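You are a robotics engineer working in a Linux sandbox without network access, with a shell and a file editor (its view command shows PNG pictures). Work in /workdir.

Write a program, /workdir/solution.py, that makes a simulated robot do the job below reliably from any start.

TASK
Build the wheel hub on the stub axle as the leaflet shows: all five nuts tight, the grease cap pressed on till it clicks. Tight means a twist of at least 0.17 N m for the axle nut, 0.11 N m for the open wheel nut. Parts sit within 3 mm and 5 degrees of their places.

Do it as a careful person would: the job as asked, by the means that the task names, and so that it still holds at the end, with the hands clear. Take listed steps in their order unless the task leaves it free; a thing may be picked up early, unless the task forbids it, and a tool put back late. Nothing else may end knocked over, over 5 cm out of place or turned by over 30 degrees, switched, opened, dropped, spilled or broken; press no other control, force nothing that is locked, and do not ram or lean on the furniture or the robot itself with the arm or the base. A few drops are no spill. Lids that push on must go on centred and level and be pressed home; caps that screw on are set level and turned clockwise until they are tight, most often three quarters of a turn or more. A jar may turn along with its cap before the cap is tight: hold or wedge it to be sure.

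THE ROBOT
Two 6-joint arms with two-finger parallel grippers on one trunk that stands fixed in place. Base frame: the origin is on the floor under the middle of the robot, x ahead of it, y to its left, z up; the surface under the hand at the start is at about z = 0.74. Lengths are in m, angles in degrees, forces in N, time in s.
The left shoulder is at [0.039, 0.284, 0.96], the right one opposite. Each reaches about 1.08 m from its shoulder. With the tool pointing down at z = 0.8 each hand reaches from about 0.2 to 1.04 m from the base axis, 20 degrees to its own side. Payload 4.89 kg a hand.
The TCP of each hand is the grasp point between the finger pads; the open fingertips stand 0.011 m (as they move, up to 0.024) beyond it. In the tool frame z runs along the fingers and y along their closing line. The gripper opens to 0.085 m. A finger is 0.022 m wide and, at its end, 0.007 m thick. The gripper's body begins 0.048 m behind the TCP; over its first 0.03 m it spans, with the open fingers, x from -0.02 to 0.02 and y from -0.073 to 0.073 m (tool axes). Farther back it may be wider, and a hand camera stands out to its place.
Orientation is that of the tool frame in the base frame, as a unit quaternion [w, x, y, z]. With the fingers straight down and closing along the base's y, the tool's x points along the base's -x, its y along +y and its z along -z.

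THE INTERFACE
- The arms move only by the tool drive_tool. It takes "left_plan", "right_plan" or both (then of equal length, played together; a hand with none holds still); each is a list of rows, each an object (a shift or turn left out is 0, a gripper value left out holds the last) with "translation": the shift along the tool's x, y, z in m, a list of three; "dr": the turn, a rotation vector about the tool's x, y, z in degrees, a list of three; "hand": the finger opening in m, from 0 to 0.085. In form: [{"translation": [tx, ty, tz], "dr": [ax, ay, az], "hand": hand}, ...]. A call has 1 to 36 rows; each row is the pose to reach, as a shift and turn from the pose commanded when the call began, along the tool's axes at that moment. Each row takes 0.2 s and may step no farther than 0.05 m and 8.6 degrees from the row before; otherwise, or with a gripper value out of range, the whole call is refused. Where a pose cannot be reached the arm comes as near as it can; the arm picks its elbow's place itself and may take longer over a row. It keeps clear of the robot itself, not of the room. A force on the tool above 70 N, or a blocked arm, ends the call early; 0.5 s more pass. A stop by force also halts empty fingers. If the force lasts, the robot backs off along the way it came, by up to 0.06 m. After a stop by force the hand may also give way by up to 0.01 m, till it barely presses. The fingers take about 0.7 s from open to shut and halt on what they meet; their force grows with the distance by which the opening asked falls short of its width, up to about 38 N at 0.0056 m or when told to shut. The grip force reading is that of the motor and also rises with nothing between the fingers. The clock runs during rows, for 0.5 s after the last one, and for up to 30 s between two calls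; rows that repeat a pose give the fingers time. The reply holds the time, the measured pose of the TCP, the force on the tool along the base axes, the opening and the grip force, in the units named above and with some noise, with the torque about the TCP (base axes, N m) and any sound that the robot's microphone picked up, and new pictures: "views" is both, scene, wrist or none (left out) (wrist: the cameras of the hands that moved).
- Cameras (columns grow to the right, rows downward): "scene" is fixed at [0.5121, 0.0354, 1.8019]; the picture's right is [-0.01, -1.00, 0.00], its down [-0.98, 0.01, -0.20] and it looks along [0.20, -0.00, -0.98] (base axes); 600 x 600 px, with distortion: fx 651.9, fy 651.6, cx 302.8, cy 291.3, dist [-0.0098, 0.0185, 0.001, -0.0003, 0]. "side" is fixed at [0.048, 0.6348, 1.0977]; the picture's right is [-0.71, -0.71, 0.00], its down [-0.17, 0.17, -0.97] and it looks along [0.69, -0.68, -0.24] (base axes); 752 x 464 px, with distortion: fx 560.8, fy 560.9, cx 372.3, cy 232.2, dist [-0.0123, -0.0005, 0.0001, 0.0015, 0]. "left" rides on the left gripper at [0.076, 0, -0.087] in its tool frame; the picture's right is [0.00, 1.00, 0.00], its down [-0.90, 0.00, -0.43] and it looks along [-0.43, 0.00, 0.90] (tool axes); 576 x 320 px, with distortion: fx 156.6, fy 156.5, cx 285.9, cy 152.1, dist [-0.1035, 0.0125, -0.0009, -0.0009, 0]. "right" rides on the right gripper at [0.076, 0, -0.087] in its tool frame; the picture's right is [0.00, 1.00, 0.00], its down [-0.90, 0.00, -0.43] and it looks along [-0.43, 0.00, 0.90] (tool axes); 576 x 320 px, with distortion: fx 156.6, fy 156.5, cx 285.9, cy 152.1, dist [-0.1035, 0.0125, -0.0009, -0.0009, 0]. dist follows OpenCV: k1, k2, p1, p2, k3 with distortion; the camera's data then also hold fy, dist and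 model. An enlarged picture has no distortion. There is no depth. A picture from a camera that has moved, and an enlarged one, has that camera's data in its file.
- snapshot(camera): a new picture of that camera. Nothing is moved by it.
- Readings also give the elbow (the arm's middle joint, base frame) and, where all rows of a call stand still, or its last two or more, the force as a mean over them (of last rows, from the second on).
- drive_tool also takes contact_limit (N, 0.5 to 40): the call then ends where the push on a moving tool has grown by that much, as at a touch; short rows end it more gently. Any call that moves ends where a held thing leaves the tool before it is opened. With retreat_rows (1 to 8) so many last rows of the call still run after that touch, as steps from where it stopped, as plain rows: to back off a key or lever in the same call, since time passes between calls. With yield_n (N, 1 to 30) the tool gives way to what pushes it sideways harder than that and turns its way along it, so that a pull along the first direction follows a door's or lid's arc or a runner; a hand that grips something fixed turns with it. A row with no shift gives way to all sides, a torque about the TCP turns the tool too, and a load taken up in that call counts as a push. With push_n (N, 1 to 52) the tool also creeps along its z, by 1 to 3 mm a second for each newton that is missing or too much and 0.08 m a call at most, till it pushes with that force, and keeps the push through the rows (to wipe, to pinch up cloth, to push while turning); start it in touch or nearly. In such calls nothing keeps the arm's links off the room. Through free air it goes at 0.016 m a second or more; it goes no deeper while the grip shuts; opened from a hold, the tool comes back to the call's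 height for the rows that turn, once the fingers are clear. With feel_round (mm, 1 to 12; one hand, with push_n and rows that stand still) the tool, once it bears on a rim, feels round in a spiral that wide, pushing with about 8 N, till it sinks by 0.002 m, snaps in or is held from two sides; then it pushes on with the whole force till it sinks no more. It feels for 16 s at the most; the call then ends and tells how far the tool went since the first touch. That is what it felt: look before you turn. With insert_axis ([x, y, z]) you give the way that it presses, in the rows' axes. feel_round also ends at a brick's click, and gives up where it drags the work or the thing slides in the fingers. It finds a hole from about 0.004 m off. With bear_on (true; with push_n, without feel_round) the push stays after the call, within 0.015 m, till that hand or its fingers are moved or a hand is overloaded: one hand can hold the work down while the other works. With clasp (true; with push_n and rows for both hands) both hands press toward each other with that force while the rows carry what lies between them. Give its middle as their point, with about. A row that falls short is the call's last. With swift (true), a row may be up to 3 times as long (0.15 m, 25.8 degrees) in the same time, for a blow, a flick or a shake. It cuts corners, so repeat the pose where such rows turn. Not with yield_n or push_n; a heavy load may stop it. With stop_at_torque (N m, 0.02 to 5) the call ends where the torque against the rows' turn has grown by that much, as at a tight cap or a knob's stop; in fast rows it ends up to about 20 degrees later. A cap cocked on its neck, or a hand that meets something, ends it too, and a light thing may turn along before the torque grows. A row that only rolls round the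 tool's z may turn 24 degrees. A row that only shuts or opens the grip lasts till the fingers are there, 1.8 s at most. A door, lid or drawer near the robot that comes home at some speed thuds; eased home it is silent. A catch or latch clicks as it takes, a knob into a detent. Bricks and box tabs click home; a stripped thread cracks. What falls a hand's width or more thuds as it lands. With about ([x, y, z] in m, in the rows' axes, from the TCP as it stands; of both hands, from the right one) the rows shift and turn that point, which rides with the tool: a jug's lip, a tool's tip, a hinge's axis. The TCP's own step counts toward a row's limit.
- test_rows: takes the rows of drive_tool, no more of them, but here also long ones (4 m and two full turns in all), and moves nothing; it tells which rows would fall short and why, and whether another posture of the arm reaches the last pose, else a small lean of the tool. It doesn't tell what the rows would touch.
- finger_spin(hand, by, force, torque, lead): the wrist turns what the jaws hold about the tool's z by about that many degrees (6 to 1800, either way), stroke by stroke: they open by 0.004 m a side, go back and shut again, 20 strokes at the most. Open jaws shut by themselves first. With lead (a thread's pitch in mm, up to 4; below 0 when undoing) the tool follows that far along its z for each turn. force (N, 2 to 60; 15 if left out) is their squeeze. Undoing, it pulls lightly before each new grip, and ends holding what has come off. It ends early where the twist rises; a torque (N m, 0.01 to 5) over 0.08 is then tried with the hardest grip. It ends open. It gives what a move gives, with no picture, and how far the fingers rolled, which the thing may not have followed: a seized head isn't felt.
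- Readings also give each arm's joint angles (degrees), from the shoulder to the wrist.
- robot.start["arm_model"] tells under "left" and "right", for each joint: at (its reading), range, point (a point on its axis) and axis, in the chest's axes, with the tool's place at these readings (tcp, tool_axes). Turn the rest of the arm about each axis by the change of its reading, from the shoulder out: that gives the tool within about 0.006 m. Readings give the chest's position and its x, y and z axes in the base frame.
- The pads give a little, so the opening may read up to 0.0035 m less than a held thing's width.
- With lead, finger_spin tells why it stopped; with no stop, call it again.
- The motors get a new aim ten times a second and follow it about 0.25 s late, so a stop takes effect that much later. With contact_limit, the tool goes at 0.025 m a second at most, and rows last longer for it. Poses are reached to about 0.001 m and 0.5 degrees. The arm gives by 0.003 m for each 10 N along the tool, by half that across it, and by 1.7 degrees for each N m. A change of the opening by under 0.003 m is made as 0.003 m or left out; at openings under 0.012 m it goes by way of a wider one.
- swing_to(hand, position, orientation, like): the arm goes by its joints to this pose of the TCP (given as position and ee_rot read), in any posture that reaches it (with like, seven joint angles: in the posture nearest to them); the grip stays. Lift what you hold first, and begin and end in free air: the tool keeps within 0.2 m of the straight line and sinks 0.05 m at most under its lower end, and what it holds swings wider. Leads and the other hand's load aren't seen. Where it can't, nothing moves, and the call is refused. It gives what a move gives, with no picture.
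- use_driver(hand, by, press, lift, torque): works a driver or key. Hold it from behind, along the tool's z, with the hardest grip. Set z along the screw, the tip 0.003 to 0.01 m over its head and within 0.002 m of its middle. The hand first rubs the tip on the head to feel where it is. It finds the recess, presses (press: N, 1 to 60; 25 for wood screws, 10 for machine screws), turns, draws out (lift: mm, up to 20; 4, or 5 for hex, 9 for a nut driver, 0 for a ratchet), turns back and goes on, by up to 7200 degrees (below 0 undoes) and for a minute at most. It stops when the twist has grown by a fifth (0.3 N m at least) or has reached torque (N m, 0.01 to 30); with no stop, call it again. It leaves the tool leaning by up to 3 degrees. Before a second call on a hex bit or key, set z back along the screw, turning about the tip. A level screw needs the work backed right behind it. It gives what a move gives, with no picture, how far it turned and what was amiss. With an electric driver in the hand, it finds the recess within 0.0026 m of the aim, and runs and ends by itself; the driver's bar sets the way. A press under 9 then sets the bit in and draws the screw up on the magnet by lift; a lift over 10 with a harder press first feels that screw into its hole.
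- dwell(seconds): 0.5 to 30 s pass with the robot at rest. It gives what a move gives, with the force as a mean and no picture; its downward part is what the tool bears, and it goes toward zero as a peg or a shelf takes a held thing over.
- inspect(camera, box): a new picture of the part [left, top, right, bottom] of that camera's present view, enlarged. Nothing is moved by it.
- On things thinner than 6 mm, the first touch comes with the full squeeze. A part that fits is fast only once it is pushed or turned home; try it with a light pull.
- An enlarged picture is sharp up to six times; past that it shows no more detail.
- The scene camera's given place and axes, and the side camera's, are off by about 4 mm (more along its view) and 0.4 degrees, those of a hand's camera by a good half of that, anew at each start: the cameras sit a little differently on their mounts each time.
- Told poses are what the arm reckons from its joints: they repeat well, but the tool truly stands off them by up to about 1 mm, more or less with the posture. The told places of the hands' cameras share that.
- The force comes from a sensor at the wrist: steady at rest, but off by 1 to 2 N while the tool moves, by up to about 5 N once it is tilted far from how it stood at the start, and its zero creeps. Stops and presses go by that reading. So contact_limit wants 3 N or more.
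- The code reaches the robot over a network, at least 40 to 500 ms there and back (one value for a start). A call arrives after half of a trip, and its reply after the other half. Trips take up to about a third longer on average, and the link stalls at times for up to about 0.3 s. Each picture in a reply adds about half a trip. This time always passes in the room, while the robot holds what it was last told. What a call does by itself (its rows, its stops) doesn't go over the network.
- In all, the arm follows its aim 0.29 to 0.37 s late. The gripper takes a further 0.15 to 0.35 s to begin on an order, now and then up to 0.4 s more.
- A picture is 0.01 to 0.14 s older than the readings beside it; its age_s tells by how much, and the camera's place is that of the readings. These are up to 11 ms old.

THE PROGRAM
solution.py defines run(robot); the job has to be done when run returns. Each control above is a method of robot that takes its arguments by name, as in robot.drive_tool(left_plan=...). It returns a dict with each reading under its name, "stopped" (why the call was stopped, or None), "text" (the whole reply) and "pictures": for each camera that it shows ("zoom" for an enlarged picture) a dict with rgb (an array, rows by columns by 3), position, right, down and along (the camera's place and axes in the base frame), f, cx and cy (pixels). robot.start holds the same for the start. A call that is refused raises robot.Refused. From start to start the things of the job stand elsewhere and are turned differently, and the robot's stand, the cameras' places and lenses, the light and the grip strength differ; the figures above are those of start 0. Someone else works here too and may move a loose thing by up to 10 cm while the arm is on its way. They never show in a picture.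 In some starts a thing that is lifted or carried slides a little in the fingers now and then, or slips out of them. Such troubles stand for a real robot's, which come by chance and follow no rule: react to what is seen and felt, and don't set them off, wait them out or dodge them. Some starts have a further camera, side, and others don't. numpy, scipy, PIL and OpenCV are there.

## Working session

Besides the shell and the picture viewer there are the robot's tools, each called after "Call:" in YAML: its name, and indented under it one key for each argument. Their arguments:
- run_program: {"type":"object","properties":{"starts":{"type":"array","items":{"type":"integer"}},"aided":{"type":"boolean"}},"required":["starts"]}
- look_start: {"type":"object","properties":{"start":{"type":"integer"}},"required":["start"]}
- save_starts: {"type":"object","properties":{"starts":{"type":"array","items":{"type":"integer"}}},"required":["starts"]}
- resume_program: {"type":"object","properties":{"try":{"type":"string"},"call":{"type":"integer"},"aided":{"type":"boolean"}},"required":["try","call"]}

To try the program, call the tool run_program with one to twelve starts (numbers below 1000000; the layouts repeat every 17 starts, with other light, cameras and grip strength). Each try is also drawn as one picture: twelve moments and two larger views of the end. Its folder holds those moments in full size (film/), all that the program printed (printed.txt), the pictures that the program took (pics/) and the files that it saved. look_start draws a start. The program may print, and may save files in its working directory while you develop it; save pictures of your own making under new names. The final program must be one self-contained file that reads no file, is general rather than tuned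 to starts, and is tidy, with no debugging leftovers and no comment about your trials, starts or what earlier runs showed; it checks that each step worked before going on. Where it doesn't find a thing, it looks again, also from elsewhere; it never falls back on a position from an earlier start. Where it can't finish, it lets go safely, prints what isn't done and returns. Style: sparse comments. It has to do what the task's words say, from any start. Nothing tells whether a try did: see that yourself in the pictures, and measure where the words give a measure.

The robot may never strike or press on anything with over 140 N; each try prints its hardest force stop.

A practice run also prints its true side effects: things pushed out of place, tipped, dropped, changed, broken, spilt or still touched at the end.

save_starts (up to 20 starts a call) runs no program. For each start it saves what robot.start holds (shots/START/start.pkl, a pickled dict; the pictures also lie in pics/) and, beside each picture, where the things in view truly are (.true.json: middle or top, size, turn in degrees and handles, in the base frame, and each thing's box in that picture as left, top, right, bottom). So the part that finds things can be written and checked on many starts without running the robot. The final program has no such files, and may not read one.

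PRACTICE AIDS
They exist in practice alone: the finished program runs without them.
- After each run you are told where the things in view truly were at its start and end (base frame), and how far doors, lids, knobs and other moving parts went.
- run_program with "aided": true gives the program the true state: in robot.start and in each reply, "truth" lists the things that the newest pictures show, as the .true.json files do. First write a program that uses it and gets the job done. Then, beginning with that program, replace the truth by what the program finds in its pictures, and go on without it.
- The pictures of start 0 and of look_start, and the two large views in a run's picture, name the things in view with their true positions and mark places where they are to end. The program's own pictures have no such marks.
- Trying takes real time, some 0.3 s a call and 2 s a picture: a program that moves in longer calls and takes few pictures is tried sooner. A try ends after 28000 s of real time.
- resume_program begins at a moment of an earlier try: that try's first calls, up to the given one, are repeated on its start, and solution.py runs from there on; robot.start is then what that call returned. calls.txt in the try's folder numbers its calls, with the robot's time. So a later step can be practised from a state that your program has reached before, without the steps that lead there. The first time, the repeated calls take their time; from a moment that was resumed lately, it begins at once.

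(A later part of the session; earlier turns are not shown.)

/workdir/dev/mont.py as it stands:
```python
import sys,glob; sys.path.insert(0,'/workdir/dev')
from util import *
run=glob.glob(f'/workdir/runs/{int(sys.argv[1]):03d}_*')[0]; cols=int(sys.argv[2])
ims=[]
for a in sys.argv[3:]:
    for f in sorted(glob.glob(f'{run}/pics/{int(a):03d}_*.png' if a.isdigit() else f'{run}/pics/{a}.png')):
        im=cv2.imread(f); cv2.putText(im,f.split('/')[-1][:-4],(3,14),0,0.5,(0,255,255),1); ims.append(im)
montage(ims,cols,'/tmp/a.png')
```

View /tmp/a.png

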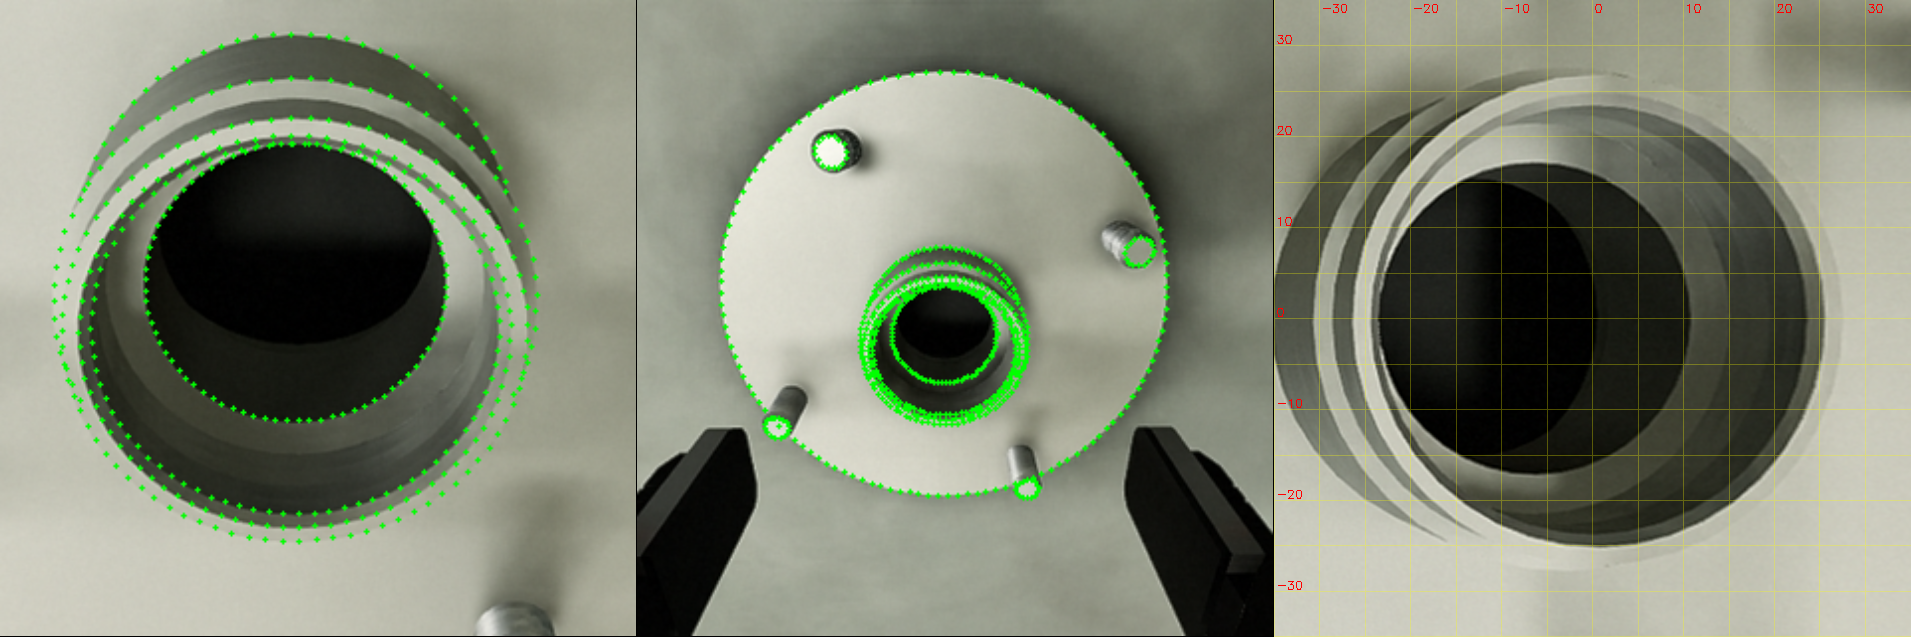

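```bash
cd /workdir
mkdir -p src; cat > src/a_shapes.py <<'E'
"""Builds the trailer hub on its stub axle: the left hand assembles, the right one fetches far parts."""
import cv2
import numpy as np
from scipy.spatial.transform import Rotation

MM = 1e-3
UP = np.array([0.0, 0.0, 1.0])
DOWN = np.diag([-1.0, 1.0, -1.0])


def unit(v):
    return v / np.maximum(np.linalg.norm(v, axis=-1, keepdims=True), 1e-12)


def turned(rotvec):
    return Rotation.from_rotvec(rotvec).as_matrix()


def rotvec_of(R):
    return Rotation.from_matrix(R).as_rotvec()


def about_z(degrees):
    return turned(np.radians(degrees) * UP)


def bearing_of(v):
    return np.degrees(np.arctan2(v[1], v[0]))


def wrapped(angle, period=360):
    return (angle + period / 2) % period - period / 2


def swing(a, b):
    """The shortest rotation vector that takes direction a to direction b."""
    axis = np.cross(a, b)
    return unit(axis) * np.arctan2(np.linalg.norm(axis), a @ b)


def gap(a, b):
    return float(np.hypot(a[0] - b[0], a[1] - b[1]))


# Shapes are given in mm, from the middle of their underside. An edge row is a point and its direction.

def ring(radius, z, at=(0, 0), count=None):
    count = count or int(np.clip(4 * radius, 20, 100))
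    a = np.arange(count) * 2 * np.pi / count
    c, s = np.cos(a), np.sin(a)
    return np.c_[(at[0] + radius * c) * MM, (at[1] + radius * s) * MM, np.full(count, z * MM), -s, c, 0 * a]


def line(a, b, count):
    a, b = np.array(a, float), np.array(b, float)
    return np.c_[np.linspace(a, b, count) * MM, np.tile(unit(b - a), (count, 1))]


def polygon(sides, flat, z, count, at=(0, 0), turn=0):
    half = 0.8 * flat * np.tan(np.pi / sides)
    side = line((flat, -half, z), (flat, half, z), count)
    turns = [about_z(turn + 360 * k / sides) for k in range(sides)]
    return np.vstack([np.c_[side[:, :3] @ R.T + np.r_[at, 0] * MM, side[:, 3:] @ R.T] for R in turns])


def hexagon_edges(flat, bore, height):
    corners = [about_z(30 + 60 * k) @ [flat / np.cos(np.pi / 6), 0, 0] for k in range(6)]
    uprights = [line(c + 2 * UP, c + (height - 2) * UP, 5) for c in corners]
    return [polygon(6, flat, height, 8), polygon(6, flat, 0, 5), ring(bore, height, count=36)] + uprights


class Shape:
    """Edges to match in pictures, and tubes (bore, radius, bottom, top, x, y) that hide and obstruct."""

    def __init__(self, name, edges, tubes, walls=(), sides=0, period=0):
        self.name, self.sides, self.period = name, sides, period
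        self.edges = np.vstack(edges)
        self.tubes = np.array([tuple(t) + (0, 0)[:6 - len(t)] for t in tubes]) * MM
        self.walls = np.array(walls).reshape(-1, 3)
        self.height = self.tubes[:, 3].max()
        self.radius = np.hypot(*self.edges[:, :2].T).max()

    def outline(self, eye):
        """All edges, with the outlines of round walls as seen from eye."""
        rows = [self.edges]
        for radius, low, high in self.walls:
            spread = np.degrees(np.arccos(min(1, radius * MM / max(np.hypot(*eye[:2]), 1e-6))))
            for sign in (-1, 1):
                foot = about_z(bearing_of(eye) + sign * spread) @ [radius, 0, 0]
                rows.append(line(foot + low * UP, foot + high * UP, 8))
        return np.vstack(rows)

    def contains(self, points):
        inside = np.zeros(points.shape[:-1], bool)
        z = points[..., 2]
        for bore, radius, low, high, x, y in self.tubes:
            flat = points[..., :2] - (x, y)
            r = outer = np.hypot(flat[..., 0], flat[..., 1])
            if self.sides:
                a = np.arange(self.sides) * 2 * np.pi / self.sides
                outer = (flat @ [np.cos(a), np.sin(a)]).max(-1)
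            inside |= (r > bore + 1e-4) & (outer < radius - 1e-4) & (z > low) & (z < high - 1e-4)
        return inside


STUDS = [(70, 0), (0, 70), (-70, 0), (0, -70)]
BOLTS = [(x, y) for x in (-50.2, 50.2) for y in (-50.2, 50.2)]

AXLE = Shape('stub axle',
             [ring(6.45, 108.6, count=40), ring(30, 15.8), ring(21, 30.8), ring(14, 40), polygon(4, 59.5, 9.8, 15)]
             + [polygon(6, 4.85, 13.45, 3, at, 30) for at in BOLTS],
             [(0, 30, 0, 15.8), (0, 21, 0, 30.8), (0, 14, 0, 40), (0, 10.2, 0, 88), (0, 8.1, 0, 106.5),
              (0, 6.4, 0, 108.6)], period=180)
BEARING = Shape('bearing',
                [ring(r, 14, count=60) for r in (11.25, 14.2, 20, 22.5)] + [ring(23.5, 1, count=40)],
                [(10, 23.5, 0, 13), (11.2, 22.5, 0, 14)], walls=[(23.5, 2, 12)])
SPACER = Shape('spacer', [ring(14, 22), ring(11.25, 22), ring(14, 0)], [(11.2, 14, 0, 22), (10.2, 14, 0, 21)],
               walls=[(14, 2, 20)])
HUB = Shape('hub',
            [ring(84.15, 22.3), ring(26.73, 52, count=50), ring(24.75, 52, count=70), ring(28.9, 44, count=50),
             ring(28.9, 22.3, count=50), ring(18.84, 35.7)] + [ring(4.44, 44.8, at) for at in STUDS],
            [(18.8, 84.1, 15, 22.3), (18.8, 28.9, 0, 35.7), (23.6, 28.9, 0, 44), (23.6, 26.7, 0, 50.7),
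             (24.7, 26.7, 0, 52)] + [(0, 6, 22, 43) + at for at in STUDS], period=90)
WASHER = Shape('washer', [ring(17.05, 3.5), ring(9.1, 3.5), ring(17.05, 0, count=40)], [(9, 17.05, 0, 3.5)])
AXLE_NUT = Shape('axle nut', hexagon_edges(12, 8.3, 14), [(8.3, 12, 0, 14)], sides=6, period=60)
CAP = Shape('grease cap', [ring(28.9, 29.5), ring(30, 27.4), ring(30, 0)],
            [(0, 30, 0, 27.4), (0, 28.7, 0, 29.5), (0, 18, 0, 32)], walls=[(30, 2, 25)])
WHEEL_NUT = Shape('wheel nut', hexagon_edges(9.5, 6.3, 19), [(6.3, 9.5, 0, 19)], sides=6, period=60)


def fingertip(opening):
    """How far the fingertips stand beyond the TCP."""
    return np.interp(opening, np.array([19, 28, 38, 47, 60, 73, 85]) * MM,
                     np.array([24.2, 23.7, 22.7, 21.4, 18.9, 15.4, 11]) * MM)


class Gripper:
    """The gripper at one opening, as boxes (x, x, y, y, z, z) in the tool frame, mirrored in y."""

    def __init__(self, opening):
        self.half, self.tip = w, tip = opening / 2 / MM, fingertip(opening) / MM
        self.boxes = np.array([(-11.2, 11.2, w - 0.5, w + 7, tip - 38, tip),
                               (-7.5, 7.5, w, w + 14, tip - 38, tip - 6),
                               (-18, 18, w - 3, w + 26, tip - 55, tip - 37),
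                               (-18, 18, 0, 55 + 0.43 * w, -80, tip - 52),
                               (-40, 45, 0, 45, -240, -72),
                               (40, 100, 0, 20, -125, -74)]) * MM

    def contains(self, points):
        p = np.stack([points[..., 0], np.abs(points[..., 1]), points[..., 2]], -1)
        return np.any([((p > box[::2]) & (p < box[1::2])).all(-1) for box in self.boxes[:4]], 0)

    def outline(self, eye):
        rows, tip = [], self.tip - 0.3
        for s in (-1, 1):
            y = s * self.half
            rows += [line((-5, y, tip), (5, y, tip), 14),
                     line((-11.17, y, tip - 7), (-11.17, y, tip - 33), 24),
                     line((11.1, y + s * 6.26, tip - 5), (11.1, y + s * 6.26, tip - 12), 10),
                     line((10.1, y + s * 2, tip - 2.6), (10.1, y + s * 5.5, tip - 2.6), 10)]
        return np.vstack(rows)

    def surface(self):
        grids = []
        for box in self.boxes:
            axes = [np.linspace(a, b, 2 + int((b - a) / 0.009)) for a, b in box.reshape(3, 2)]
            grids.append(np.stack(np.meshgrid(axes[0], axes[1], axes[2][[0, -1]]), -1).reshape(-1, 3))
        half = np.vstack(grids)
        return np.vstack([half, half * (1, -1, 1)])


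class Body:
    """A shape at a pose; match tells how well a picture bore that pose out."""

    def __init__(self, shape, p, R=None, match=0.0):
        self.shape, self.match = shape, match
        self.p, self.R = np.array(p, float), np.eye(3) if R is None else R

    def world(self, points):
        return np.asarray(points) @ self.R.T + self.p

    def local(self, points):
        return (points - self.p) @ self.R

    def relative_to(self, frame):
        return Body(self.shape, frame.local(self.p), frame.R.T @ self.R, self.match)

    def carried_by(self, frame):
        return Body(self.shape, frame.world(self.p), frame.R @ self.R, self.match)

    @property
    def middle(self):
        return self.world(UP * self.shape.height / 2)

    @property
    def yaw(self):
        return bearing_of(self.R[:, 0])

    @property
    def tilt(self):
        return np.degrees(np.arccos(np.clip(self.R[2, 2], -1, 1)))

    def __repr__(self):  #D
        lean = np.degrees(swing(UP, self.R[:, 2] * np.sign(self.R[2, 2])))[:2]  #D
        return f'<{getattr(self.shape, "name", "tool")} {np.round(self.p * 1000, 1)} yaw {self.yaw:.1f} lean {lean.round(1)} m {self.match:.2f}>'  #D
E
cat > src/b_vision.py <<'E'


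class View:
    """An undistorted picture with its camera's pose, and the matching of shapes to its edges."""

    def __init__(self, picture, eye, axes, blockers=()):
        self.rgb, self.eye, self.axes, self.blockers = picture['rgb'], eye, axes, list(blockers)
        self.f, self.centre = picture['f'], np.array([picture['cx'], picture['cy']])
        self.image = cv2.GaussianBlur(np.sqrt(self.rgb.astype(np.float32) + 12) * 20, (0, 0), 0.9)
        gx, gy = (cv2.Sobel(self.image, cv2.CV_32F, dx, 1 - dx, scale=0.25) for dx in (1, 0))
        power = (gx * gx + gy * gy).sum(2)
        self.grain = max(1.5, float(np.sqrt(np.median(power))))
        self.directions = (np.dstack([(gx * gx - gy * gy).sum(2), (2 * gx * gy).sum(2)])
                           / (power + (4 * self.grain) ** 2)[..., None])

    def pixel(self, points):
        q = (points - self.eye) @ self.axes
        return q[..., :2] / np.maximum(q[..., 2:], 1e-3) * self.f + self.centre

    def ray(self, pixels):
        flat = (pixels - self.centre) / self.f
        return np.concatenate([flat, np.ones_like(flat[..., :1])], -1) @ self.axes.T

    def at_height(self, pixels, z):
        rays = self.ray(np.asarray(pixels, float))
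        return self.eye + rays * (z - self.eye[2]) / rays[..., 2:]

    def shows(self, points, border=3):
        pixels = self.pixel(points)
        return ((pixels > border) & (pixels < np.array(self.rgb.shape[1::-1]) - 1 - border)).all(-1)

    def metres_per_pixel(self, point):
        return (point - self.eye) @ self.axes[:, 2] / self.f

    @staticmethod
    def sample(image, pixels):
        pixels = pixels.astype(np.float32)
        return cv2.remap(image, pixels[..., 0], pixels[..., 1], cv2.INTER_LINEAR)

    def unhidden(self, points, bodies):
        steps = np.geomspace(6e-4, 0.12, 50)[:, None]
        rays = points[:, None] + steps * unit(self.eye - points)[:, None]
        clear = self.shows(points)
        for body in list(bodies) + self.blockers:
            clear &= ~body.shape.contains(body.local(rays)).any(1)
        return clear

    def visible_edges(self, body, others=()):
        edges = body.shape.outline(body.local(self.eye))
        itself = [body] if isinstance(body.shape, Shape) else []
        return edges[self.unhidden(body.world(edges[:, :3]), itself + list(others))]

    def project_edges(self, body, edges):
        points = body.world(edges[:, :3])
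        pixels = self.pixel(points)
        return pixels, unit(self.pixel(points + 1e-4 * edges[:, 3:] @ body.R.T) - pixels)

    def search(self, bodies, shifts, step, others=()):
        """The best of the given poses under the given shifts, by how the picture's edges run."""
        blur = max(1.0, 0.6 * step / self.metres_per_pixel(bodies[0].p))
        field = cv2.GaussianBlur(self.directions, (0, 0), blur)
        best = Body(bodies[0].shape, bodies[0].p, bodies[0].R, -1)
        for body in bodies:
            edges = self.visible_edges(body, others)
            if len(edges) < 20:
                continue
            edges = edges[::1 + len(edges) // 260]
            _, t = self.project_edges(body, edges)
            wanted = np.c_[t[:, 1] ** 2 - t[:, 0] ** 2, -2 * t[:, 0] * t[:, 1]].astype(np.float32)
            seen = self.sample(field, self.pixel(body.world(edges[:, :3]) + shifts[:, None]))
            scores = np.einsum('kni,ni->k', seen, wanted) / len(edges)
            k = np.argmax(scores)
            if scores[k] > best.match:
                best = Body(body.shape, body.p + shifts[k], body.R, scores[k])
        return best

    def edge_planes(self, body, edges, reach):
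        """For each edge point, the plane through the eye and the picture's edge beside it."""
        pixels, t = self.project_edges(body, edges)
        normal = np.c_[t[:, 1], -t[:, 0]]
        k = np.arange(-reach - 2, reach + 3)
        across = pixels[:, None] + k[:, None] * normal[:, None]
        profile = np.mean([self.sample(self.image, across + d * t[:, None]) for d in (-1.5, 0, 1.5)], 0)
        slope = np.linalg.norm(profile[:, 2:] - profile[:, :-2], axis=2)
        before, here, after, k = slope[:, :-2], slope[:, 1:-1], slope[:, 2:], k[2:-2]
        peaks = (here > before) & (here >= after) & (here > 2.5 * self.grain)
        i = np.arange(len(edges)), np.argmax(peaks * np.sqrt(here) * np.exp(-(k / reach) ** 2), 1)
        bend = np.minimum(before[i] - 2 * here[i] + after[i], -1e-6)
        hits = pixels + (k[i[1]] + np.clip((before[i] - after[i]) / bend / 2, -0.5, 0.5))[:, None] * normal
        return unit(np.cross(self.ray(hits), self.ray(hits + t))), peaks[i]

    def fit(self, body, shift_spread, turn_spread, others=(), reaches=(6, 4, 3, 2, 2)):
        """Refines a pose; the spreads (m, degrees, by base axis) say how far it may be off."""
        start, body = body, Body(body.shape, body.p, body.R)
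        stiffness = 4 / np.r_[np.ones(3) * shift_spread, np.radians(np.ones(3) * turn_spread)] ** 2
        scale = self.metres_per_pixel(body.p)
        for reach in reaches:
            edges = self.visible_edges(body, others)
            if len(edges) < 20:
                return Body(body.shape, body.p, body.R)
            planes, found = self.edge_planes(body, edges, reach)
            for _ in range(4):
                arms = edges[:, :3] @ body.R.T
                error = ((arms + body.p - self.eye) * planes).sum(1) / scale
                J = np.c_[planes, np.cross(arms, planes)] / scale
                weight = found / (1 + (4 * error / reach) ** 2)
                strayed = np.r_[body.p - start.p, rotvec_of(body.R @ start.R.T)]
                step = -np.linalg.solve(J.T @ (J * weight[:, None]) + np.diag(stiffness),
                                        J.T @ (weight * error) + stiffness * strayed)
                body.p, body.R = body.p + step[:3], turned(step[3:]) @ body.R
            body.match = float(np.mean(found & (np.abs(error) < 1.2)))
        return body

    def draw(self, bodies, name, others=()):  #D
        im = self.rgb[:, :, ::-1].copy()  #D
        for b in bodies:  #D
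            for u in self.pixel(b.world(self.visible_edges(b, others)[:, :3])):  #D
                im[int(round(u[1])), int(round(u[0]))] = (0, 255, 0)  #D
        cv2.putText(im, name, (3, 14), 0, 0.5, (0, 255, 255), 1)  #D
        cv2.imwrite(f'dbg_{name}.jpg', im, [1, 92])  #D
        return im  #D


def lattice(step, x, y, z=0.0):
    axes = [np.arange(-round(r / step), round(r / step) + 1) * step for r in (x, y, z)]
    return np.stack(np.meshgrid(*axes), -1).reshape(-1, 3)


def yaws(body, span=None, step=6):
    """The body, and its like at other turns about its axis."""
    span = body.shape.period if span is None else span
    angles = np.arange(-span / 2, span / 2, step) if span else [0]
    return [Body(body.shape, body.p, body.R @ about_z(a)) for a in angles]


def camera_axes(picture):
    u, _, vt = np.linalg.svd(np.array([picture['right'], picture['down'], picture['along']]).T)
    return u @ vt


def raw_pixels(lens, eye, axes, points):
    """Where points lie in a camera's own, distorted picture."""
    q = (points - eye) @ axes
    flat = q[:, :2] / np.maximum(q[:, 2:], 1e-3)
    r2 = np.minimum((flat ** 2).sum(1, keepdims=True), 6)
    k1, k2 = lens.get('dist', (0, 0))[:2]
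    return flat * (1 + k1 * r2 + k2 * r2 ** 2) * lens['f'] + (lens['cx'], lens['cy'])


def box_round(lens, pixels):
    """A box of the picture's proportions round the pixels, enlarging six times at most."""
    size = np.array(lens['rgb'].shape[1::-1], float)
    low, high = pixels.min(0), pixels.max(0)
    half = size * np.clip(((high - low) / size).max(), 1 / 6, 1) / 2
    middle = np.clip((low + high) / 2, half, size - half)
    return [int(round(v)) for v in np.r_[middle - half, middle + half]]
E
cat > src/c_hand.py <<'E'


CAMERA_AT = np.array([0.0757, 0.0, -0.0867])
CAMERA_AXES = camera_axes({'right': (0, 1, 0), 'down': (-0.9023, 0, -0.431), 'along': (-0.431, 0, 0.9023)})
OPEN = 0.085


def attitude(yaw, lean=(0, 0, 0)):
    """The tool pointing down, turned by yaw and then leaned by a rotation vector."""
    return turned(lean) @ about_z(yaw) @ DOWN


class Hand:
    def __init__(self, robot, readings, side):
        self.robot, self.readings, self.side = robot, readings, side
        self.lens = robot.start['pictures'].get(side) or robot.snapshot(camera=side)['pictures'][side]
        self.base = np.array([0.06, 0.42 if side == 'left' else -0.42])
        self.mount = Body(None, CAMERA_AT, CAMERA_AXES)

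    def call(self, name, **arguments):
        reply = getattr(self.robot, name)(**arguments)
        self.readings.update(reply)
        trace(self, name, arguments, reply)  #D
        return reply

    def reading(self, name):
        return np.array(self.readings[f'{self.side}_{name}'])

    @property
    def width(self):
        return float(self.reading('grip_width'))

    @property
    def tool(self):
        R = Rotation.from_quat(np.roll(self.reading('ee_rot'), -1)).as_matrix()
        return Body(Gripper(self.width), self.reading('position'), R)

    def heading(self, p):
        """The yaw at which the wrist is in the middle of its range, with the hand at p."""
        reach = max(gap(p, self.base), 0.15)
        return bearing_of(p[:2] - self.base) + np.degrees(np.arcsin(0.127 / reach)) * np.sign(self.base[1])

    def angles(self, p, R):
        lean = swing(-UP, R[:, 2])
        yaw = bearing_of((turned(-lean) @ R @ DOWN)[:, 0])
        return self.heading(p) + wrapped(yaw - self.heading(p)), lean

    def rows(self, p, R, step):
        tool = self.tool
        (yaw0, lean0), (yaw1, lean1) = self.angles(tool.p, tool.R), self.angles(p, R)
        turn = abs(yaw1 - yaw0) + np.degrees(np.linalg.norm(lean1 - lean0))
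        count = max(1, int(np.ceil(max(np.linalg.norm(p - tool.p) / step, turn / 8))))
        return [(tool.p + s * (p - tool.p), attitude(yaw0 + s * (yaw1 - yaw0), lean0 + s * (lean1 - lean0)))
                for s in np.arange(1, count + 1) / count]

    def plan(self, poses, opening=None):
        tool = self.tool
        grip = {} if opening is None else {'hand': float(np.clip(opening, 0, OPEN))}
        return {f'{self.side}_plan': [
            {'translation': tool.local(p).tolist(), 'dr': np.degrees(rotvec_of(tool.R.T @ R)).tolist(), **grip}
            for p, R in poses]}

    def move(self, p, R=None, step=0.04, opening=None, hold=1, **options):
        p, R = np.array(p, float), self.tool.R if R is None else R
        poses = self.rows(p, R, step)
        for _ in range(len(poses) // 20):
            if len(poses) <= 21:
                break
            reply = self.call('drive_tool', **self.plan(poses[:20], opening), **options)
            if reply['stopped']:
                return reply
            poses = self.rows(p, R, step)
        return self.call('drive_tool', **self.plan((poses + poses[-1:] * hold)[:36], opening), **options)

    def stay(self, rows, opening=None, **options):
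        row = {} if opening is None else {'hand': float(np.clip(opening, 0, OPEN))}
        return self.call('drive_tool', **{f'{self.side}_plan': [dict(row, translation=[0, 0, 0])] * rows}, **options)

    def view(self, points):
        """An enlarged picture of the points from the hand's camera."""
        tool = self.tool
        camera = self.mount.carried_by(tool)
        box = box_round(self.lens, raw_pixels(self.lens, camera.p, camera.R, points))
        picture = self.call('inspect', camera=self.side, box=box)['pictures']['zoom']
        tool.R = camera_axes(picture) @ CAMERA_AXES.T
        camera = self.mount.carried_by(tool)
        view = View(picture, camera.p, camera.R, [tool])
        view.tool = tool
        keep(view)  #D
        return view

    def view_of(self, body, margin):
        rim = ring((body.shape.radius + margin) / MM, 0, count=12)[:, :3]
        return self.view(body.world(np.vstack([rim - UP * margin / 2, rim + UP * (body.shape.height + margin / 2)])))

    def calibrate(self):
        """Finds how the camera sits on the hand from the open fingers in its picture."""
        tool = self.tool
        view = self.view(tool.world(tool.shape.outline(None)[:, :3] * (1, 1.3, 1)))
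        tool, view.blockers = view.tool, []
        seen = view.search([tool], lattice(1.5 * MM, 0.009, 0.009, 0.012) @ view.axes.T, 1.5 * MM)
        seen = view.fit(seen, 0.005, 0.3)
        view.draw([seen], f'{count()}_fingers')  #D
        if seen.match > 0.7:
            self.mount = Body(None, view.eye, view.axes).relative_to(seen)
        log('mount', self.side, (self.mount.p - CAMERA_AT) * 1000, np.degrees(rotvec_of(self.mount.R @ CAMERA_AXES.T)), seen.match)  #D
        return seen.match > 0.7
E
cat > src/dbg.py <<'E'


import pickle
np.set_printoptions(suppress=True, precision=2, linewidth=200)
_N = [0]
def count(): return f'{_N[0]:03d}'
def log(*a): print('   ', *a, flush=True)
def keep(view):
    s = dict(rgb=cv2.imencode('.png', view.rgb)[1], f=view.f, cx=view.centre[0], cy=view.centre[1], eye=view.eye, axes=view.axes)
    if hasattr(view, 'tool'): s.update(p=view.tool.p, R=view.tool.R, w=view.tool.shape.half * 2e-3)
    pickle.dump(s, open(f'view_{count()}.pkl', 'wb'))
def trace(h, name, a, r):
    _N[0] += 1
    if name == 'inspect': return
    opts = {k: v for k, v in a.items() if 'plan' not in k}
    plan = a.get(h.side + '_plan')
    extra = [l for l in r['text'].split('\n') if not l.startswith(('time', 'left_', 'right_', 'chest', 'left joints allow', 'right joints allow'))]
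    if name == 'test_rows':
        print(f'[{_N[0]}] test_rows', r['text'][:200]); return
    t = h.tool; yaw, lean = h.angles(t.p, t.R)
    print(f'[{_N[0]}] {r.get("time")} {h.side[0].upper()} {name[:6]}', f'n{len(plan)}' if plan else '', f'h{plan[-1]["hand"]*1000:.0f}' if plan and 'hand' in plan[-1] else '', opts or '', (t.p * 1000).round(1), f'yaw {yaw:.1f}', np.degrees(lean[:2]).round(1),
          'F', np.array(r.get(h.side + '_mean force', h.reading('force'))).round(1), 'T', h.reading('wrist_torque'), f'w {h.width*1000:.1f} g {h.reading("gripper_force")}', ' | '.join(extra), flush=True)
E
cat > dev/build.py <<'E'
import sys,glob,re
final='final' in sys.argv[1:]
extra=[a for a in sys.argv[1:] if a.endswith('.py')]
out=''
for f in sorted(glob.glob('/workdir/src/[a-z]_*.py')):
    out+=open(f).read()
if final:
    out='\n'.join(l for l in out.split('\n') if not l.rstrip().endswith('#D'))
    out=re.sub(r'\n{4,}','\n\n\n',out); out=re.sub(r'\n\n\n(?= )','\n\n',out).rstrip()+'\n'
else:
    out+=open('/workdir/src/dbg.py').read()
    open('/workdir/dev/lib.py','w').write(out)
    for e in extra: out+='\n\n'+open(e).read()
if 'lib' not in sys.argv[1:]: open('/workdir/solution.py','w').write(out)
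compile(out,'solution.py','exec')
E
cat > dev/x1.py <<'E'
def locate(h, body, margin=0.012, others=(), name=None):
    v = h.view_of(body, margin)
    b = v.search(yaws(body), lattice(1*MM, margin, margin), 1*MM, others)
    s = b.match
    b = v.fit(b, (0.003,0.003,0.003), (0.3,0.3,10), others)
    log('locate', b, round(s,2)); v.draw([b], f'{count()}_{body.shape.name}', others)
    return b
def held(h, rel):
    t = h.tool; b = rel.carried_by(t)
    v = h.view_of(b, 0.005); b = rel.carried_by(v.tool)
    b = v.search(yaws(b, 12 if b.shape.period else 0, 3), lattice(.7*MM, .003, .002, .003), .7*MM)
    b = v.fit(b, 0.003, 3); v.draw([b], f'{count()}_held'); r = b.relative_to(v.tool); log('held', r, 'world', b)
    return r
def pick(h, body, width, tipz, extra=0.016):
    p = body.p
    t = h.tool; h.move([t.p[0], t.p[1], 0.9]); h.move([p[0], p[1], 0.9], attitude(0), opening=OPEN)
    h.move([p[0], p[1], p[2] + body.shape.height + 0.04])
    b = locate(h, body)
    yaw = wrapped(b.yaw + 30, 60) if b.shape.sides else 0
    h.move(b.p + UP * (body.shape.height + 0.04), attitude(yaw), opening=width + extra, hold=2)
    h.move(b.p + UP * (tipz + fingertip(width)), attitude(yaw), step=0.005, contact_limit=8)
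    h.stay(1, 0); h.stay(2)
    rel = b.relative_to(h.tool); log('grip', rel)
    t = h.tool; h.move(t.p + UP * 0.03, step=0.01)
    return held(h, rel)
def over(h, rel, target, z, yaw=0, **k):
    R = attitude(yaw); b = rel.carried_by(Body(None, [0,0,0], R))
    return h.move(np.array([target[0], target[1], z]) - b.p, R, **k)
def truth_of(robot):
    T = {}
    for t in robot.start['truth']: T.setdefault(t['name'], []).append(np.r_[t['centre'][:2], t['foot_top_z'][0]])
    return T
def run(robot):
    rd = dict(robot.start); L, Rr = Hand(robot, rd, 'left'), Hand(robot, rd, 'right'); T = truth_of(robot)
    L.calibrate(); Rr.calibrate()
    Rr.move([0.32,-0.55,1.0], attitude(0))
    L.move([0.72,0.1,0.9], attitude(0))
    L.calibrate()
    ax = locate(L, Body(AXLE, [0.72,0.1,0.74]))
    for k in range(3): L.stay(1)
    for k in range(5): L.move([0.72,0.1,0.9], attitude(0))
    for k in range(4): L.call('drive_tool', left_plan=[dict(translation=[0,0.0003,0])])
    for k in range(6): L.call('drive_tool', left_plan=[dict(translation=[0,0,0.01*(-1)**k])])
    for name, shape, w, tipz, seat in [('sealed bearing', BEARING, .047, .002, .040), ('spacer tube', SPACER, .028, .008, .054), ('wheel hub', HUB, .058, .030, .039)]:
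        rel = pick(L, Body(shape, T[name][0]), w, tipz)
        t = L.tool; over(L, rel, rel.carried_by(t).p, 0.875, 0)
        over(L, rel, ax.p, 0.875); rel = held(L, rel)
        over(L, rel, ax.p, 0.852, step=0.01); over(L, rel, ax.p, 0.852)
        over(L, rel, ax.p, 0.74 + seat - 0.004, step=0.004, contact_limit=8); L.call('dwell', seconds=.5)
        log('bottom at', rel.carried_by(L.tool))
        rel = held(L, rel)
        L.stay(1, w + 0.012); t = L.tool; L.move([t.p[0], t.p[1], 0.9], step=0.015); L.stay(1, OPEN)
        locate(L, Body(shape, ax.p + UP * seat), 0.004, [ax])
    L.call('inspect', camera='side', box=[230,220,400,330])
E
python3 dev/build.py dev/x1.py
```

```text
(no output)
```

Call:
run_program:
  starts: [0]
  aided: true

```text
start 0: the program ran to its end; ended at 120 s after 91 calls; force stops 0; side effects: none; picture: runs/005_start0/film.png
truly, at the start (base frame, m): sealed bearing middle [0.645, -0.131, 0.747], turned -77.0 degrees; sealed bearing middle [0.553, -0.16, 0.747], turned 85.0 degrees; spacer tube middle [0.641, -0.058, 0.751], turned 158.0 degrees; wheel hub middle [0.659, 0.341, 0.766], turned -17.0 degrees; thrust washer middle [0.675, -0.215, 0.759], turned -114.0 degrees; axle nut middle [0.764, -0.02, 0.747], turned -126.0 degrees; grease cap middle [0.857, -0.003, 0.756], turned 91.0 degrees; open wheel nut middle [0.732, -0.076, 0.749], turned 72.0 degrees; open wheel nut middle [0.793, 0.194, 0.749], turned -164.0 degrees; open wheel nut middle [0.651, 0.006, 0.749], turned -173.0 degrees; open wheel nut middle [0.774, -0.18, 0.749], turned 67.0 degrees; washer peg middle [0.675, -0.215, 0.751], turned -114.0 degrees
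truly, at the end (base frame, m): sealed bearing middle [0.592, -0.093, 0.747], turned -76.0 degrees; sealed bearing middle [0.553, -0.16, 0.747], turned 85.0 degrees; spacer tube middle [0.72, 0.099, 0.791], turned 163.0 degrees; wheel hub middle [0.723, 0.1, 0.785], turned -20.0 degrees; thrust washer middle [0.681, -0.189, 0.759], turned -117.0 degrees; axle nut middle [0.764, -0.02, 0.747], turned -126.0 degrees; grease cap middle [0.857, -0.003, 0.756], turned 91.0 degrees; open wheel nut middle [0.732, -0.076, 0.749], turned 72.0 degrees; open wheel nut middle [0.793, 0.194, 0.749], turned -164.0 degrees; open wheel nut middle [0.651, 0.006, 0.749], turned -173.0 degrees; open wheel nut middle [0.774, -0.18, 0.749], turned 67.0 degrees; washer peg middle [0.68, -0.19, 0.751], turned -112.0 degrees; leaflet middle [1.069, 0.023, 0.873], turned -73.0 degrees
1] yaw 0.2 [-0.   0.1] F [-0.5 -0.7  0.3] T [ 0.1  -0.08  0.02] w 85.3 g 0.0 
    locate <hub [659.9 341.  740.4] yaw 27.4 lean [-0.  -0.1] m 0.88> 0.7
[73] 92.9 L drive_ n3 h74  [660.2 340.8 832.2] yaw 0.2 [ 0. -0.] F [-0.6 -1.   0.2] T [ 0.16 -0.07  0.01] w 74.4 g 0.0 
[74] 95.7 L drive_ n10  {'contact_limit': 8} [660.1 341.5 790.2] yaw -0.1 [-0.  -0.2] F [-0.4 -0.1  0. ] T [ 0.03 -0.05  0.02] w 74.4 g 0.0 
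[75] 97.9 L drive_ n1 h0  [660.2 341.3 790.2] yaw -0.2 [-0.  -0.3] F [-0.3 -0.5  0.2] T [-0.04 -0.08  0.02] w 57.6 g 38.1 
[76] 99.1 L drive_ n2   [660.2 341.3 790.2] yaw -0.2 [-0.  -0.3] F [-0.  -0.7  0.4] T [-0.03  0.03  0.05] w 57.6 g 37.4 
    grip <hub [ 0.6 -0.3 49.8] yaw 152.4 lean [0.  0.2] m 0.88>
[77] 100.8 L drive_ n5   [660.1 341.4 820.3] yaw -0.1 [-0.1 -0.2] F [ 0.2 -0.5 -7.1] T [0.07 0.02 0.01] w 57.6 g 37.6 
    held <hub [ 0.4 -0.2 49.5] yaw 152.3 lean [ 0.1 -0.1] m 0.89> world <hub [659.9 341.2 770.8] yaw 27.5 lean [-0.1 -0.3] m 0.89>
[79] 102.7 L drive_ n4   [659.9 341.4 924.1] yaw -0.1 [0.  0.1] F [-0.1 -1.  -7.1] T [ 0.14 -0.04  0.  ] w 57.6 g 37.4 
[80] 105.0 L drive_ n8   [721.6  99.2 924. ] yaw -0.1 [ 0.1 -0.2] F [-0.2  0.3 -6.8] T [-0.02 -0.03  0.01] w 57.6 g 37.8 
    held <hub [ 0.3 -0.2 49.5] yaw 152.2 lean [ 0.1 -0.2] m 0.84> world <hub [721.4  99.1 874.5] yaw 27.6 lean [ 0.  -0.4] m 0.84>
[82] 106.8 L drive_ n4   [722.3  99.4 901.6] yaw -0.1 [ 0.2 -0.2] F [ 0.3 -0.4 -6.4] T [0.07 0.04 0.01] w 57.6 g 37.7 
[83] 108.0 L drive_ n2   [721.6  99.5 901.5] yaw -0.1 [-0.3  0.3] F [-0.1 -0.8 -6.6] T [ 0.12 -0.02  0.01] w 57.6 g 37.9 
[84] 113.0 L drive_ n21  {'contact_limit': 8} [721.   99.7 824.4] yaw 0.3 [-0.   0.1] F [-0.2 -0.5 -6.7] T [ 0.08 -0.03  0.01] w 57.6 g 38.0 
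[85] 114.0 L dwell   {'seconds': 0.5} [720.9  99.7 824.5] yaw 0.3 [-0.   0.1] F [ 0.  -0.5 -6.6] T [0.08 0.   0.01] w 57.6 g 37.8 
    bottom at <hub [720.5  99.5 775. ] yaw 28.1 lean [-0.1 -0.1] m 0.84>
    held <hub [ 0.3 -0.1 49.4] yaw 152.2 lean [ 0.1 -0.2] m 0.89> world <hub [720.5  99.5 775.1] yaw 28.1 lean [-0.1 -0.1] m 0.89>
[87] 115.7 L drive_ n1 h70  [721.6  99.6 825.1] yaw 0.3 [-0.   0.1] F [-0.1 -0.3 -1.8] T [-0.01 -0.03  0.01] w 70.4 g 0.1 
[88] 117.6 L drive_ n6   [721.5  99.5 899.8] yaw 0.3 [-0.   0.1] F [ 0.   0.8 -0.8] T [-0.11  0.01 -0.01] w 70.4 g 0.1 
[89] 119.4 L drive_ n1 h85  [721.4  99.5 899.9] yaw 0.3 [-0.   0.1] F [-0.1  0.7 -0.8] T [-0.09  0.01  0.  ] w 85.3 g 0.1 
    locate <hub [720.3 103.6 780.8] yaw -26.6 lean [0. 0.] m 0.40> 0.32
```

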